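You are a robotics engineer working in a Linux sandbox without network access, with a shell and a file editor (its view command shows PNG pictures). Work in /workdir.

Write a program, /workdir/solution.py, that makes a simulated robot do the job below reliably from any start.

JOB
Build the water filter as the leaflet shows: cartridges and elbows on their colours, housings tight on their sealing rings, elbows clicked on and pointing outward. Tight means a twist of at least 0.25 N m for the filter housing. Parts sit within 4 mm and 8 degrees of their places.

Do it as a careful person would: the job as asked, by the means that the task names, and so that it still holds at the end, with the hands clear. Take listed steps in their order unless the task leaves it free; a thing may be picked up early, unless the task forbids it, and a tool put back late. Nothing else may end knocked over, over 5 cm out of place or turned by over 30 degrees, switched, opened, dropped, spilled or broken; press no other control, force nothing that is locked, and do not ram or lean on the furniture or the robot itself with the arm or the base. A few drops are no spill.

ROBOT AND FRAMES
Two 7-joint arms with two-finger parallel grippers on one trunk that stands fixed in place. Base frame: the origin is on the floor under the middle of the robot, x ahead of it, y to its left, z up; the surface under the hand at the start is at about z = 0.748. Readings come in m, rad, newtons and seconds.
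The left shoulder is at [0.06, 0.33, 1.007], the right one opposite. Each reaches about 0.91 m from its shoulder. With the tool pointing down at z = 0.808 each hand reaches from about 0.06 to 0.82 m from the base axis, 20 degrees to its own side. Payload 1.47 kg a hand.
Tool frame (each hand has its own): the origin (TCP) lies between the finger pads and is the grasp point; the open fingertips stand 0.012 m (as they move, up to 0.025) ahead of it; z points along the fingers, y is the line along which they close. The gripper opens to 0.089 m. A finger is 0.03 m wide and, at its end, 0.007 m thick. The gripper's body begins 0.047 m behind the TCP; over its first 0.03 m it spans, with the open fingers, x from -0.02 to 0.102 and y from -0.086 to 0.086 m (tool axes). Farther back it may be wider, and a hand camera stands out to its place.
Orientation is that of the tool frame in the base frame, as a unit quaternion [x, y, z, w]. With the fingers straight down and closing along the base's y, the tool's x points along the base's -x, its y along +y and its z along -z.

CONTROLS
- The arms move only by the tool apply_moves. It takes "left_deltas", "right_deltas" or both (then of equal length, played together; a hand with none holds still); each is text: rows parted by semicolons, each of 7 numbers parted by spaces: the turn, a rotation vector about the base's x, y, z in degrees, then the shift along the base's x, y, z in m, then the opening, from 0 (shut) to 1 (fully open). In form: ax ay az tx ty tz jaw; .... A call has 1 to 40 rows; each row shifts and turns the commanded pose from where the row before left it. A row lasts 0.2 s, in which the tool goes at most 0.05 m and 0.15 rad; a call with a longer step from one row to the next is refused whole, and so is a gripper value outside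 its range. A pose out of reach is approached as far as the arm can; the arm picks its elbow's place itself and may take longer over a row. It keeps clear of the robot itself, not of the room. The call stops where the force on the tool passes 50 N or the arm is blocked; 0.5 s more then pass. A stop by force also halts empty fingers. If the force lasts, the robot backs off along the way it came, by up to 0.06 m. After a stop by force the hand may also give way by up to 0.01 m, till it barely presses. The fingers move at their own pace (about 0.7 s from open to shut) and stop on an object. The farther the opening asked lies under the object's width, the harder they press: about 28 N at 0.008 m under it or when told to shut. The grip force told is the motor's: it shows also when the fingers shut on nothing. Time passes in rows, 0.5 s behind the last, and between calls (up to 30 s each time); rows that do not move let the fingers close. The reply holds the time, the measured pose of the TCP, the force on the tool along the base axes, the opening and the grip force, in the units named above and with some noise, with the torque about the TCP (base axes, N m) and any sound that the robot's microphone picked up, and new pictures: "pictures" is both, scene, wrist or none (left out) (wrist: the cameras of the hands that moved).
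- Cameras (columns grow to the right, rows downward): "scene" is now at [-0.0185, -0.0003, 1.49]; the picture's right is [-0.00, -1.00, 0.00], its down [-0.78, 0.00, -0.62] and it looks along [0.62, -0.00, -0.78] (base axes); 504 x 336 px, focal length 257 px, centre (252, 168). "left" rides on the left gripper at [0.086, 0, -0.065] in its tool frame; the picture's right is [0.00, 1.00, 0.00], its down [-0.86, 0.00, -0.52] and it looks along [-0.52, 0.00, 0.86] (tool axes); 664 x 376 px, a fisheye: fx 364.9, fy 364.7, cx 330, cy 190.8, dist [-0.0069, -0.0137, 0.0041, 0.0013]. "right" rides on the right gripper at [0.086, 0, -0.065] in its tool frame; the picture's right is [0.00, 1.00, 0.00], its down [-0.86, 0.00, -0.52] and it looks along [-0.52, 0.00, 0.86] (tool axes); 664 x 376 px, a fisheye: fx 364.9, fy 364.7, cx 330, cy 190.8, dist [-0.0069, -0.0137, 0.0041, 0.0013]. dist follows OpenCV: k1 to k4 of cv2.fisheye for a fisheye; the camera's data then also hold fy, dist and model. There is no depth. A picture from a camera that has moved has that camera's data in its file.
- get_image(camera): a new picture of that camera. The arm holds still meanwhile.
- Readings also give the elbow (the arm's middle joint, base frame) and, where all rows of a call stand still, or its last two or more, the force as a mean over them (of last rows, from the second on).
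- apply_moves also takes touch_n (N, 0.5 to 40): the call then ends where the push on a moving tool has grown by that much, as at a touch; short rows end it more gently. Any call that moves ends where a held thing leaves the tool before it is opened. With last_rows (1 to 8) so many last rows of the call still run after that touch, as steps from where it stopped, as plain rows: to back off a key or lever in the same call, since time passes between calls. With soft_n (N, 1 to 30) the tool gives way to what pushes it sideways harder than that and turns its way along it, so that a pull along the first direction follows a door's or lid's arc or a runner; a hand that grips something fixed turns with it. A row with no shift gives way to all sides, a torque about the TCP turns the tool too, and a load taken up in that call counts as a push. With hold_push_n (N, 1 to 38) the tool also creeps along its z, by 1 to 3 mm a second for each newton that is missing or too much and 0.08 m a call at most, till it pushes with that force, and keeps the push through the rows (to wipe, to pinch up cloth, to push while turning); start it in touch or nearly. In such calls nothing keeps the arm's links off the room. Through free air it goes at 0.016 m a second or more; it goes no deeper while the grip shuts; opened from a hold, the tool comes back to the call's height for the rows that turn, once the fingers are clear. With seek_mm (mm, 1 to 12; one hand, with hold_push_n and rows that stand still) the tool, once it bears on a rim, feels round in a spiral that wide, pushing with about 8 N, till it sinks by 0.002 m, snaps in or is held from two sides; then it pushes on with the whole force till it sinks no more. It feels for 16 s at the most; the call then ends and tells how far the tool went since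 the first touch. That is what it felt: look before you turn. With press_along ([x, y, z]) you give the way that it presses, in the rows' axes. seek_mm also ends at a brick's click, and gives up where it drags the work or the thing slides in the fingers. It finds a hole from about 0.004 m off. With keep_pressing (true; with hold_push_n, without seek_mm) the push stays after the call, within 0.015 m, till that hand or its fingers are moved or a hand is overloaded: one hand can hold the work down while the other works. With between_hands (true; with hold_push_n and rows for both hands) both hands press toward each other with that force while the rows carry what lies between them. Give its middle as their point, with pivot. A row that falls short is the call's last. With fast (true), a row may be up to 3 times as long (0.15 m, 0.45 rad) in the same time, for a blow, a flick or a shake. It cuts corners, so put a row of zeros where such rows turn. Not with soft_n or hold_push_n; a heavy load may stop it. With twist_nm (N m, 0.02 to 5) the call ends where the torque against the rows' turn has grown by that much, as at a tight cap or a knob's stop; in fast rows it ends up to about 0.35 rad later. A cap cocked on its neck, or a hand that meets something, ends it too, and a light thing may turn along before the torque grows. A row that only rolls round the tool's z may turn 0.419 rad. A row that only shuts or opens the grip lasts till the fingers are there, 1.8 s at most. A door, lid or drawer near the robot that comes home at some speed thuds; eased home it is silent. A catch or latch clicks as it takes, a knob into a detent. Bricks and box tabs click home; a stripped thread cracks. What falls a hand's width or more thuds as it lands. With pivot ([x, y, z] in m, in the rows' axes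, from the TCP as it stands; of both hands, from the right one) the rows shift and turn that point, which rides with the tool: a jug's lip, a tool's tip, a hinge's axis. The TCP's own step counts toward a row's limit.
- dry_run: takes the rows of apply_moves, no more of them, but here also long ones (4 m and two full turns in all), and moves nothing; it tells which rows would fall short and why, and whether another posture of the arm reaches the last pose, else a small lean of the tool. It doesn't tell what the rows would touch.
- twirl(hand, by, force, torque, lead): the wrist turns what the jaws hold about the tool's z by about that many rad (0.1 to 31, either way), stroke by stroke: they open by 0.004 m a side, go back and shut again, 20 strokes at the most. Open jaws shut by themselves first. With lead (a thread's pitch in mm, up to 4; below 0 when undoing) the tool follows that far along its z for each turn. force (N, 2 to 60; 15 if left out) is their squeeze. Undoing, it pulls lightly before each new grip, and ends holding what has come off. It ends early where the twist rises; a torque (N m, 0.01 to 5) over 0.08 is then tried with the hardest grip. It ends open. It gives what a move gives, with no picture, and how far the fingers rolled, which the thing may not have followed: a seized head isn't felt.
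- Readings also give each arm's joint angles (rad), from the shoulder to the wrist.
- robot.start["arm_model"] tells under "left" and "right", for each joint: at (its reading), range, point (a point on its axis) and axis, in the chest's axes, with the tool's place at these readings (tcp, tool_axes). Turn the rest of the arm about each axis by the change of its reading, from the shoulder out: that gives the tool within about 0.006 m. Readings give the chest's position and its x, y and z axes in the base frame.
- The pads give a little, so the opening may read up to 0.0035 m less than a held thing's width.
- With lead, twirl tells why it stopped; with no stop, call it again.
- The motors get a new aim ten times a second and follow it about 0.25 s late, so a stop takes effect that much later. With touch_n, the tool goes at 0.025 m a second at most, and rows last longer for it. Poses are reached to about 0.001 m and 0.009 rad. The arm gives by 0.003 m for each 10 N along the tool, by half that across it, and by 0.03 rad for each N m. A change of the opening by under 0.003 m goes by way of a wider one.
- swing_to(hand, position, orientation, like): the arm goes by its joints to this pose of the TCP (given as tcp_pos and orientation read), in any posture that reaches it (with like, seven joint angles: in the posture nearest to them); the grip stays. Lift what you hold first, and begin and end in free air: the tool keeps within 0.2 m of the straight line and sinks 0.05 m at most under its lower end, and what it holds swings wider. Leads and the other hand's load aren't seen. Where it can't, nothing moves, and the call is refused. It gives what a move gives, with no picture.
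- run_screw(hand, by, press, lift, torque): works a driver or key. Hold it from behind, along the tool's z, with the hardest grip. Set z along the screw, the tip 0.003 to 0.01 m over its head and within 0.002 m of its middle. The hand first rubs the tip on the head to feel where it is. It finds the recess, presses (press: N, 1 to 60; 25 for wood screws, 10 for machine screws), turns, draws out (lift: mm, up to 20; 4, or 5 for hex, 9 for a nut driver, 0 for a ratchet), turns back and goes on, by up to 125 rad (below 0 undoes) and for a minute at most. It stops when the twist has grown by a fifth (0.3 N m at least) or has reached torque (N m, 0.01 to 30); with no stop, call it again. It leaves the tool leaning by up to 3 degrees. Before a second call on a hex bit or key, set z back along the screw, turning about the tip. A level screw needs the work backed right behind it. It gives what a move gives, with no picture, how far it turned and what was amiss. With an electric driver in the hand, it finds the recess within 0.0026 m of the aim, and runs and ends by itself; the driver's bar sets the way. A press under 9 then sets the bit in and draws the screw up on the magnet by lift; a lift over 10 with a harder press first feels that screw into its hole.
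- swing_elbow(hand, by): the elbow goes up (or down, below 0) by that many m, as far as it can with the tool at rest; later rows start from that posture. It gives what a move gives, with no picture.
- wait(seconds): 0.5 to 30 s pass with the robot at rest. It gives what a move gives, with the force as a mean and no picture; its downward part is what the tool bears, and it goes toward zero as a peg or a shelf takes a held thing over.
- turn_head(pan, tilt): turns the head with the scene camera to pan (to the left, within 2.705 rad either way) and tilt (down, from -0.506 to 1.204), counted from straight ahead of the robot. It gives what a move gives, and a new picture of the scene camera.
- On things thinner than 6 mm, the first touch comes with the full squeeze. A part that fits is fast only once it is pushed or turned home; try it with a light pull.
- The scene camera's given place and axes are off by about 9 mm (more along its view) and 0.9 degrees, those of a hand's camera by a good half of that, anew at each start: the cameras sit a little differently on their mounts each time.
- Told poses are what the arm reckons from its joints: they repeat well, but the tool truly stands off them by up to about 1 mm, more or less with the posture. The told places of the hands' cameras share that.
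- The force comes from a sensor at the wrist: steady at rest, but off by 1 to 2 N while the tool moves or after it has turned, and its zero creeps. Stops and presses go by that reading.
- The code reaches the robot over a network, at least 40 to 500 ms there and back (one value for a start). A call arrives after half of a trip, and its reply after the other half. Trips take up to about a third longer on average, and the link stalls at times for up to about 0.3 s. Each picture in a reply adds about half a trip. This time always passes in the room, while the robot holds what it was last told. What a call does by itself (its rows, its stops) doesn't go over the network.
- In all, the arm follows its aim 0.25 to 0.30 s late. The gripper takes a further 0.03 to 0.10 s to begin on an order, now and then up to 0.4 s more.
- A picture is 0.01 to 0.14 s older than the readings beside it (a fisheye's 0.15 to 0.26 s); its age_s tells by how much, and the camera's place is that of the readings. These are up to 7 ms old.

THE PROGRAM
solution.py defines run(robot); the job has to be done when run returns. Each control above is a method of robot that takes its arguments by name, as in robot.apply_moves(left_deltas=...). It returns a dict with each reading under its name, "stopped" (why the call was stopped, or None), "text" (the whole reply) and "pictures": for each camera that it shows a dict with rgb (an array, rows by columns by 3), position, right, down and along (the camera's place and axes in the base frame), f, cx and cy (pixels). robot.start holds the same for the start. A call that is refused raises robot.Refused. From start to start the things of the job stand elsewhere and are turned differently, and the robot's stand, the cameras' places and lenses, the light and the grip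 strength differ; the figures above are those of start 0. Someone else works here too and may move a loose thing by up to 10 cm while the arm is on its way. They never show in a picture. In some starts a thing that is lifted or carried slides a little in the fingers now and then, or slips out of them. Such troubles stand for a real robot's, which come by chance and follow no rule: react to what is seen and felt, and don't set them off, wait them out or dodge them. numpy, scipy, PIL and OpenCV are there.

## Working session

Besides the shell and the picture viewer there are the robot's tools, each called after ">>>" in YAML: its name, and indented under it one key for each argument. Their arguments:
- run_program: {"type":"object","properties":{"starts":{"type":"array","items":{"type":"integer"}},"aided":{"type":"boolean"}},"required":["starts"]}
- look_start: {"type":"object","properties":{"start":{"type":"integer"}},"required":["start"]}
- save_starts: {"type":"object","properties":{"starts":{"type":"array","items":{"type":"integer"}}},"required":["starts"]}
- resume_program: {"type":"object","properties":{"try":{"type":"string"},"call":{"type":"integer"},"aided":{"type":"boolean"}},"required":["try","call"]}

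Start 0 reads:
t: 0.0
left_tcp_pos: [0.4322, 0.1662, 1.047]
left_orientation: [0.0, 1.0, 0.0, 0.001]
left_contact_force: [0.0, 0.0, 0.0]
left_moment: [0.0, 0.0, 0.0]
left_width: 0.0887
left_grasp_force: 0.1
left_joint angles: [0.695, -0.255, -0.246, 2.068, -0.065, 1.321, -2.67]
left_elbow: [0.0489, 0.3559, 1.303]
right_tcp_pos: [0.4333, -0.1624, 1.0383]
right_orientation: [0.0, 1.0, 0.0, 0.0]
right_contact_force: [0.0, 0.0, 0.0]
right_moment: [0.0, 0.0, 0.0]
right_width: 0.0887
right_grasp_force: 0.0
right_joint angles: [1.445, -0.396, -0.867, 2.073, -0.307, 1.342, -2.452]
right_elbow: [0.0901, -0.4159, 1.2899]
chest position: [0.0001, -0.0, 1.0069]
chest axes: [[1.0, 0.0004, 0.0], [-0.0004, 1.0, 0.0], [0.0, 0.0, 1.0]]
head pan, tilt: [-0.003, 0.901]
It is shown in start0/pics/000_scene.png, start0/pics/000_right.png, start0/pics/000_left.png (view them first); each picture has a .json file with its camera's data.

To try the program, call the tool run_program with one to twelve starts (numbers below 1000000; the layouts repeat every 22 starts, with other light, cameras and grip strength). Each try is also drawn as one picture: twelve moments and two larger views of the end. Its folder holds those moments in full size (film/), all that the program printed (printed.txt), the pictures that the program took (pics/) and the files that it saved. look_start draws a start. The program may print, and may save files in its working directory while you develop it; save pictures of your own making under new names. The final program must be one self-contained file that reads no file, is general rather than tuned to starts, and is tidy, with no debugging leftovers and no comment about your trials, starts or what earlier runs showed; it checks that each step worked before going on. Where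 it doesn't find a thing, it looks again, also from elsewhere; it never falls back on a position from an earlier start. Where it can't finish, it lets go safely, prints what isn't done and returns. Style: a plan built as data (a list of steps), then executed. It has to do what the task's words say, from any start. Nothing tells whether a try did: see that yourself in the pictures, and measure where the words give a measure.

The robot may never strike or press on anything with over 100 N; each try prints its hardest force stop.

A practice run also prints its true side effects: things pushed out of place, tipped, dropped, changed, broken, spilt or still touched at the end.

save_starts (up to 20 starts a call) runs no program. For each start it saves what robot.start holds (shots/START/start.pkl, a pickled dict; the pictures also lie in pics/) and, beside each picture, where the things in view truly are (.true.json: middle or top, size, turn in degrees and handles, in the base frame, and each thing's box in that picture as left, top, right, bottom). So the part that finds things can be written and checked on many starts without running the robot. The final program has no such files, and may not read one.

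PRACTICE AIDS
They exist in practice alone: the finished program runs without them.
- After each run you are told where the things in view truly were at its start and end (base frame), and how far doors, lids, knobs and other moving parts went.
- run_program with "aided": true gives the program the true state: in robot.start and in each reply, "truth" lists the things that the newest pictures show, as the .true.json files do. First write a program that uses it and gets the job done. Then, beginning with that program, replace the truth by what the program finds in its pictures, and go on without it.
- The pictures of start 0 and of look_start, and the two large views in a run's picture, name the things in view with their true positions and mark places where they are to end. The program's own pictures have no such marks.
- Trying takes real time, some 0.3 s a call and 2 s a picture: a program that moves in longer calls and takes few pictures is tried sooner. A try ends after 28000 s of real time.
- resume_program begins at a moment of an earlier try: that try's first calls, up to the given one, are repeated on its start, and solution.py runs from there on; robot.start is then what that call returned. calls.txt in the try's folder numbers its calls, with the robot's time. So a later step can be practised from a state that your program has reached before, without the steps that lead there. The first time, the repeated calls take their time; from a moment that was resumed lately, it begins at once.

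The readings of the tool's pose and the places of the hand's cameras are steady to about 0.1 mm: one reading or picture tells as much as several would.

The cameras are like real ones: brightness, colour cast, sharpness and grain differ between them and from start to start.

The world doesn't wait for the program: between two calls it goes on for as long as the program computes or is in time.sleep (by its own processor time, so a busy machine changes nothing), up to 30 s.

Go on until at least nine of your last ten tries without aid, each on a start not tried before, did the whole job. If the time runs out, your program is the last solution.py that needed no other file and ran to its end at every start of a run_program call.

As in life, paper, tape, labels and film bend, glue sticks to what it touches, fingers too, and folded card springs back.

```bash
cd /workdir; ls -laR . | head -50; cat start0/pics/*.json; nproc; free -g; python3 -c "import cv2, scipy, numpy; print(cv2.__version__, scipy.__version__, numpy.__version__)"
```

```text
.:
total 16
drwxr-xr-x  4 agent agent 4096 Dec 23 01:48 .
drwxr-xr-x 22 root  root  4096 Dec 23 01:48 ..
drwxr-xr-x  2 agent agent 4096 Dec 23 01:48 pics
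drwxr-xr-x  3 agent agent 4096 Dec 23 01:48 start0

./pics:
total 8
drwxr-xr-x 2 agent agent 4096 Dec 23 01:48 .
drwxr-xr-x 4 agent agent 4096 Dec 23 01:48 ..

./start0:
total 12
drwxr-xr-x 3 agent agent 4096 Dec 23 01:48 .
drwxr-xr-x 4 agent agent 4096 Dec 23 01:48 ..
drwxr-xr-x 2 agent agent 4096 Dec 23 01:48 pics

./start0/pics:
total 932
drwxr-xr-x 2 agent agent   4096 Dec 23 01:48 .
drwxr-xr-x 3 agent agent   4096 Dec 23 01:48 ..
-rw-r--r-- 1 agent agent    270 Jan  1  1970 000_left.json
-rw-r--r-- 1 agent agent 330034 Jan  1  1970 000_left.png
-rw-r--r-- 1 agent agent    273 Jan  1  1970 000_right.json
-rw-r--r-- 1 agent agent 356307 Jan  1  1970 000_right.png
-rw-r--r-- 1 agent agent    194 Jan  1  1970 000_scene.json
-rw-r--r-- 1 agent agent 244710 Jan  1  1970 000_scene.png
{"position": [0.346, 0.1671, 1.112], "right": [-0.0002, 1.0, 0.0024], "down": [0.8555, -0.001, 0.5178], "along": [0.5178, 0.0022, -0.8555], "f": 364.9, "cx": 330.0, "cy": 190.8, "fy": 364.7, "dist": [-0.0069, -0.0137, 0.0041, 0.0013], "model": "fisheye", "age_s": 0.188}{"position": [0.3472, -0.1613, 1.1031], "right": [-0.0021, 1.0, 0.0013], "down": [0.8562, 0.0012, 0.5167], "along": [0.5167, 0.0022, -0.8562], "f": 364.9, "cx": 330.0, "cy": 190.8, "fy": 364.7, "dist": [-0.0069, -0.0137, 0.0041, 0.0013], "model": "fisheye", "age_s": 0.239}{"position": [-0.0185, -0.0003, 1.49], "right": [-0.0037, -1.0, 0.0], "down": [-0.784, 0.0029, -0.6207], "along": [0.6207, -0.0023, -0.784], "f": 256.6, "cx": 252.0, "cy": 168.0, "age_s": 0.031}2
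               total        used        free      shared  buff/cache   available
Mem:               3           0           3           0           0           3
Swap:              0           0           0
4.12.0 1.16.1 2.3.5
```

View /workdir/start0/pics/000_scene.png

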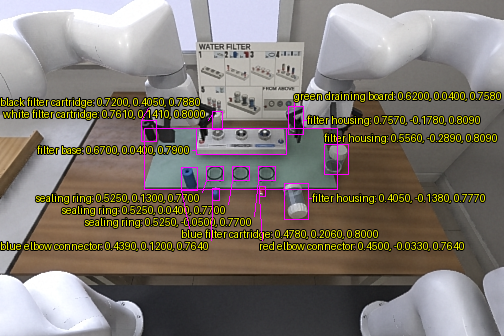

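View /workdir/start0/pics/000_right.png

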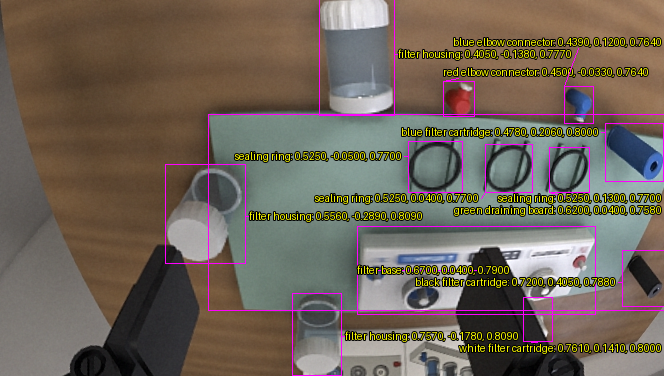

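View /workdir/start0/pics/000_left.png

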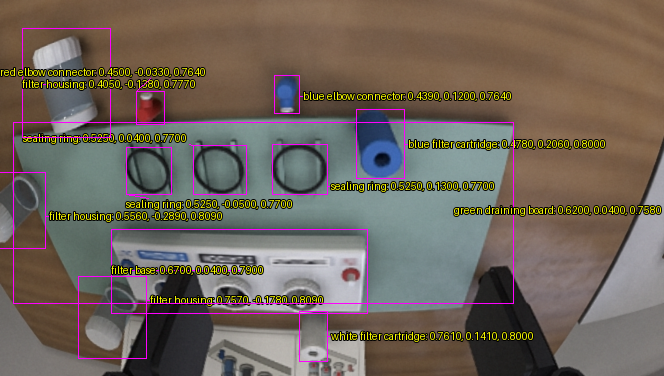

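>>> save_starts:
  starts: [0,1,2,3,4,5,6,7,8,9,10,11,12,13,14,15,16,17,18,19]

```text
shots/0: start.pkl, pics/000_scene.true.json, pics/000_right.true.json, pics/000_left.true.json
shots/1: start.pkl, pics/000_scene.true.json, pics/000_right.true.json, pics/000_left.true.json
shots/2: start.pkl, pics/000_scene.true.json, pics/000_right.true.json, pics/000_left.true.json
shots/3: start.pkl, pics/000_scene.true.json, pics/000_right.true.json, pics/000_left.true.json
shots/4: start.pkl, pics/000_scene.true.json, pics/000_right.true.json, pics/000_left.true.json
shots/5: start.pkl, pics/000_scene.true.json, pics/000_right.true.json, pics/000_left.true.json
shots/6: start.pkl, pics/000_scene.true.json, pics/000_right.true.json, pics/000_left.true.json
shots/7: start.pkl, pics/000_scene.true.json, pics/000_right.true.json, pics/000_left.true.json
shots/8: start.pkl, pics/000_scene.true.json, pics/000_right.true.json, pics/000_left.true.json
shots/9: start.pkl, pics/000_scene.true.json, pics/000_right.true.json, pics/000_left.true.json
shots/10: start.pkl, pics/000_scene.true.json, pics/000_right.true.json, pics/000_left.true.json
shots/11: start.pkl, pics/000_scene.true.json, pics/000_right.true.json, pics/000_left.true.json
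shots/12: start.pkl, pics/000_scene.true.json, pics/000_right.true.json, pics/000_left.true.json
shots/13: start.pkl, pics/000_scene.true.json, pics/000_right.true.json, pics/000_left.true.json
shots/14: start.pkl, pics/000_scene.true.json, pics/000_right.true.json, pics/000_left.true.json
shots/15: start.pkl, pics/000_scene.true.json, pics/000_right.true.json, pics/000_left.true.json
shots/16: start.pkl, pics/000_scene.true.json, pics/000_right.true.json, pics/000_left.true.json
shots/17: start.pkl, pics/000_scene.true.json, pics/000_right.true.json, pics/000_left.true.json
shots/18: start.pkl, pics/000_scene.true.json, pics/000_right.true.json, pics/000_left.true.json
shots/19: start.pkl, pics/000_scene.true.json, pics/000_right.true.json, pics/000_left.true.json
```

>>> look_start:
  start: 1

```text
t: 0.0
left_tcp_pos: [0.4129, 0.2087, 1.0892]
left_orientation: [-0.001, 1.0, -0.001, 0.001]
left_contact_force: [0.0, 0.0, 0.0]
left_moment: [0.0, 0.0, 0.0]
left_width: 0.0888
left_grasp_force: 0.0
left_joint angles: [1.492, -0.62, -0.831, 2.021, -0.445, 1.567, -2.375]
left_elbow: [0.087, 0.4741, 1.2659]
right_tcp_pos: [0.4472, -0.1192, 1.0403]
right_orientation: [0.0, 1.0, 0.0, 0.0]
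right_contact_force: [0.0, 0.0, 0.0]
right_moment: [0.0, 0.0, 0.0]
right_width: 0.0888
right_grasp_force: 0.1
right_joint angles: [0.726, -0.133, -0.215, 1.974, -0.03, 1.299, -2.62]
right_elbow: [0.0759, -0.3299, 1.3038]
chest position: [0.0001, 0.0001, 1.0069]
chest axes: [[1.0, 0.0004, 0.0], [-0.0004, 1.0, 0.0], [0.0, 0.0, 1.0]]
head pan, tilt: [0.04, 0.922]
pictures: runs/002_start1/pics/000_scene.png, runs/002_start1/pics/000_right.png, runs/002_start1/pics/000_left.png
```

```bash
cd /workdir; ls shots/0 shots/0/pics; cat shots/0/pics/000_scene.true.json; python3 -c "
import pickle
d=pickle.load(open('shots/0/start.pkl','rb'))
for k,v in d.items():
    if k=='pictures':
        for c,p in v.items(): print(c,{a:(b.shape if hasattr(b,'shape') else b) for a,b in p.items()})
    else: print(k,repr(v))
"
```

```text
shots/0:
pics
start.pkl

shots/0/pics:
000_left.json
000_left.png
000_left.true.json
000_right.json
000_right.png
000_right.true.json
000_scene.json
000_scene.png
000_scene.true.json
{"time_s": 0.0, "things": [{"name": "filter base", "centre": [0.67, 0.04, 0.79], "size": [0.33, 0.11, 0.06], "yaw": -90.0, "tilt": 0, "foot_top_z": [0.76, 0.82], "box": [196, 128, 286, 154]}, {"name": "sealing ring", "centre": [0.525, 0.13, 0.77], "size": [0.059, 0.059, 0.004], "yaw": -90.0, "tilt": 0, "foot_top_z": [0.768, 0.773], "box": [206, 166, 223, 180]}, {"name": "white filter cartridge", "centre": [0.761, 0.141, 0.8], "size": [0.036, 0.036, 0.08], "yaw": -176.0, "tilt": 0, "foot_top_z": [0.76, 0.84], "box": [212, 111, 222, 129]}, {"name": "sealing ring", "centre": [0.525, 0.04, 0.77], "size": [0.059, 0.059, 0.004], "yaw": -90.0, "tilt": 0, "foot_top_z": [0.768, 0.773], "box": [232, 166, 249, 180]}, {"name": "black filter cartridge", "centre": [0.72, 0.405, 0.788], "size":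 [0.036, 0.036, 0.08], "yaw": 33.0, "tilt": 0, "foot_top_z": [0.748, 0.828], "box": [141, 120, 156, 141]}, {"name": "sealing ring", "centre": [0.525, -0.05, 0.77], "size": [0.059, 0.059, 0.004], "yaw": -90.0, "tilt": 0, "foot_top_z": [0.768, 0.773], "box": [258, 166, 275, 180]}, {"name": "blue filter cartridge", "centre": [0.478, 0.206, 0.8], "size": [0.036, 0.036, 0.08], "yaw": 113.0, "tilt": 0, "foot_top_z": [0.76, 0.84], "box": [181, 167, 197, 190]}, {"name": "filter housing", "centre": [0.405, -0.138, 0.777], "size": [0.059, 0.059, 0.099], "yaw": 96.0, "tilt": 90, "foot_top_z": [0.737, 0.817], "box": [284, 183, 308, 219]}, {"name": "filter housing", "centre": [0.757, -0.178, 0.809], "size": [0.059, 0.059, 0.099], "yaw": 81.0, "tilt": 0, "foot_top_z": [0.76, 0.859], "box": [288, 106, 303, 134]}, {"name": "filter housing", "centre": [0.556, -0.289, 0.809], "size": [0.059, 0.059, 0.099], "yaw": -146.0, "tilt": 0, "foot_top_z": [0.76, 0.859], "box": [324, 144, 348, 174]}, {"name": "red elbow connector", "centre": [0.45, -0.033, 0.764], "size": [0.027, 0.02, 0.033], "yaw": -12.0, "tilt": 0, "foot_top_z": [0.748, 0.781], "box": [259, 186, 265, 196]}, {"name": "blue elbow connector", "centre": [0.439, 0.12, 0.764], "size": [0.027, 0.02, 0.033], "yaw": 0.0, "tilt": 0, "foot_top_z": [0.748, 0.781], "box": [212, 188, 219, 200]}, {"name": "green draining board", "centre": [0.62, 0.04, 0.758], "size": [0.66, 0.3, 0.02], "yaw": -90.0, "tilt": 0, "foot_top_z": [0.748, 0.768], "box": [144, 128, 337, 189]}]}stopped None
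text 't: 0.0\nleft_tcp_pos: [0.4322, 0.1662, 1.047]\nleft_orientation: [0.0, 1.0, 0.0, 0.001]\nleft_contact_force: [0.0, 0.0, 0.0]\nleft_moment: [0.0, 0.0, 0.0]\nleft_width: 0.0887\nleft_grasp_force: 0.1\nleft_joint angles: [0.695, -0.255, -0.246, 2.068, -0.065, 1.321, -2.67]\nleft_elbow: [0.0489, 0.3559, 1.303]\nright_tcp_pos: [0.4333, -0.1624, 1.0383]\nright_orientation: [0.0, 1.0, 0.0, 0.0]\nright_contact_force: [0.0, 0.0, 0.0]\nright_moment: [0.0, 0.0, 0.0]\nright_width: 0.0887\nright_grasp_force: 0.0\nright_joint angles: [1.445, -0.396, -0.867, 2.073, -0.307, 1.342, -2.452]\nright_elbow: [0.0901, -0.4159, 1.2899]\nchest position: [0.0001, -0.0, 1.0069]\nchest axes: [[1.0, 0.0004, 0.0], [-0.0004, 1.0, 0.0], [0.0, 0.0, 1.0]]\nhead pan, tilt: [-0.003, 0.901]'
t 0.0
left_tcp_pos [0.4322, 0.1662, 1.047]
left_orientation [0.0, 1.0, 0.0, 0.001]
left_contact_force [0.0, 0.0, 0.0]
left_moment [0.0, 0.0, 0.0]
left_width 0.0887
left_grasp_force 0.1
left_joint angles [0.695, -0.255, -0.246, 2.068, -0.065, 1.321, -2.67]
left_elbow [0.0489, 0.3559, 1.303]
right_tcp_pos [0.4333, -0.1624, 1.0383]
right_orientation [0.0, 1.0, 0.0, 0.0]
right_contact_force [0.0, 0.0, 0.0]
right_moment [0.0, 0.0, 0.0]
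right_width 0.0887
right_grasp_force 0.0
right_joint angles [1.445, -0.396, -0.867, 2.073, -0.307, 1.342, -2.452]
right_elbow [0.0901, -0.4159, 1.2899]
chest position [0.0001, -0.0, 1.0069]
chest axes [[1.0, 0.0004, 0.0], [-0.0004, 1.0, 0.0], [0.0, 0.0, 1.0]]
head pan, tilt [-0.003, 0.901]
scene {'position': (3,), 'right': (3,), 'down': (3,), 'along': (3,), 'f': 256.6, 'cx': 252.0, 'cy': 168.0, 'age_s': 0.031, 'rgb': (336, 504, 3)}
right {'position': (3,), 'right': (3,), 'down': (3,), 'along': (3,), 'f': 364.9, 'cx': 330.0, 'cy': 190.8, 'fy': 364.7, 'dist': (4,), 'model': 'fisheye', 'age_s': 0.239, 'rgb': (376, 664, 3)}
left {'position': (3,), 'right': (3,), 'down': (3,), 'along': (3,), 'f': 364.9, 'cx': 330.0, 'cy': 190.8, 'fy': 364.7, 'dist': (4,), 'model': 'fisheye', 'age_s': 0.188, 'rgb': (376, 664, 3)}
arm_model {'left': {'at': [0.69516, -0.25482, -0.24679, 2.06804, -0.06493, 1.32069, -2.67053], 'range': [[-3.05433, 3.05433], [-2.02458, 2.05949], [-3.05433, 3.05433], [-0.05236, 3.15905], [-3.05433, 3.05433], [-1.65806, 3.10669], [-3.05433, 3.05433]], 'point': [[0.06, 0.33, 0.0], [0.06, 0.33, 0.0], [0.0033, 0.3773, 0.2835], [0.0493, 0.3556, 0.2964], [0.3642, 0.2005, 0.2868], [0.3642, 0.2005, 0.2868], [0.432, 0.166, 0.1899]], 'axis': [[0.0, 0.0, -1.0], [0.6406, 0.7679, 0.0], [0.1936, -0.1615, -0.9677], [0.4396, 0.8961, -0.0616], [-0.8632, 0.4405, 0.2467], [0.4548, 0.8906, 0.0013], [-0.0014, -0.0008, 1.0]], 'slides': [False, False, False, False, False, False, False], 'tcp': [0.4322, 0.1661, 0.0401], 'tool_axes': [[-1.0, 0.0012, -0.0014], [0.0012, 1.0, 0.0008], [0.0014, 0.0008, -1.0]]}, 'right': {'at': [1.44583, -0.39567, -0.86708, 2.0731, -0.30648, 1.34286, -2.45219], 'range': [[-3.05433, 3.05433], [-2.02458, 2.05949], [-3.05433, 3.05433], [-0.05236, 3.15905], [-3.05433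, 3.05433], [-1.65806, 3.10669], [-3.05433, 3.05433]], 'point': [[0.06, -0.33, 0.0], [0.06, -0.33, 0.0], [0.0459, -0.4421, 0.2704], [0.0895, -0.4159, 0.2835], [0.3746, -0.211, 0.2781], [0.3746, -0.211, 0.2781], [0.4333, -0.1626, 0.1812]], 'axis': [[0.0, 0.0, 1.0], [-0.9922, 0.1247, 0.0], [-0.0481, -0.3824, 0.9227], [-0.5543, 0.7787, 0.2939], [0.7514, 0.62, -0.2257], [-0.6365, 0.7713, 0.0], [0.0002, 0.0002, -1.0]], 'slides': [False, False, False, False, False, False, False], 'tcp': [0.4333, -0.1626, 0.0314], 'tool_axes': [[-1.0, -0.0005, -0.0002], [-0.0005, 1.0, 0.0002], [0.0002, 0.0002, -1.0]]}}
```

>>> save_starts:
  starts: [20,21,22,23,24,25,26,27,28,29,30,31,32,33,34,35,36,37,38,39]

```text
shots/20: start.pkl, pics/000_scene.true.json, pics/000_right.true.json, pics/000_left.true.json
shots/21: start.pkl, pics/000_scene.true.json, pics/000_right.true.json, pics/000_left.true.json
shots/22: start.pkl, pics/000_scene.true.json, pics/000_right.true.json, pics/000_left.true.json
shots/23: start.pkl, pics/000_scene.true.json, pics/000_right.true.json, pics/000_left.true.json
shots/24: start.pkl, pics/000_scene.true.json, pics/000_right.true.json, pics/000_left.true.json
shots/25: start.pkl, pics/000_scene.true.json, pics/000_right.true.json, pics/000_left.true.json
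shots/26: start.pkl, pics/000_scene.true.json, pics/000_right.true.json, pics/000_left.true.json
shots/27: start.pkl, pics/000_scene.true.json, pics/000_right.true.json, pics/000_left.true.json
shots/28: start.pkl, pics/000_scene.true.json, pics/000_right.true.json, pics/000_left.true.json
shots/29: start.pkl, pics/000_scene.true.json, pics/000_right.true.json, pics/000_left.true.json
shots/30: start.pkl, pics/000_scene.true.json, pics/000_right.true.json, pics/000_left.true.json
shots/31: start.pkl, pics/000_scene.true.json, pics/000_right.true.json, pics/000_left.true.json
shots/32: start.pkl, pics/000_scene.true.json, pics/000_right.true.json, pics/000_left.true.json
shots/33: start.pkl, pics/000_scene.true.json, pics/000_right.true.json, pics/000_left.true.json
shots/34: start.pkl, pics/000_scene.true.json, pics/000_right.true.json, pics/000_left.true.json
shots/35: start.pkl, pics/000_scene.true.json, pics/000_right.true.json, pics/000_left.true.json
shots/36: start.pkl, pics/000_scene.true.json, pics/000_right.true.json, pics/000_left.true.json
shots/37: start.pkl, pics/000_scene.true.json, pics/000_right.true.json, pics/000_left.true.json
shots/38: start.pkl, pics/000_scene.true.json, pics/000_right.true.json, pics/000_left.true.json
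shots/39: start.pkl, pics/000_scene.true.json, pics/000_right.true.json, pics/000_left.true.json
```

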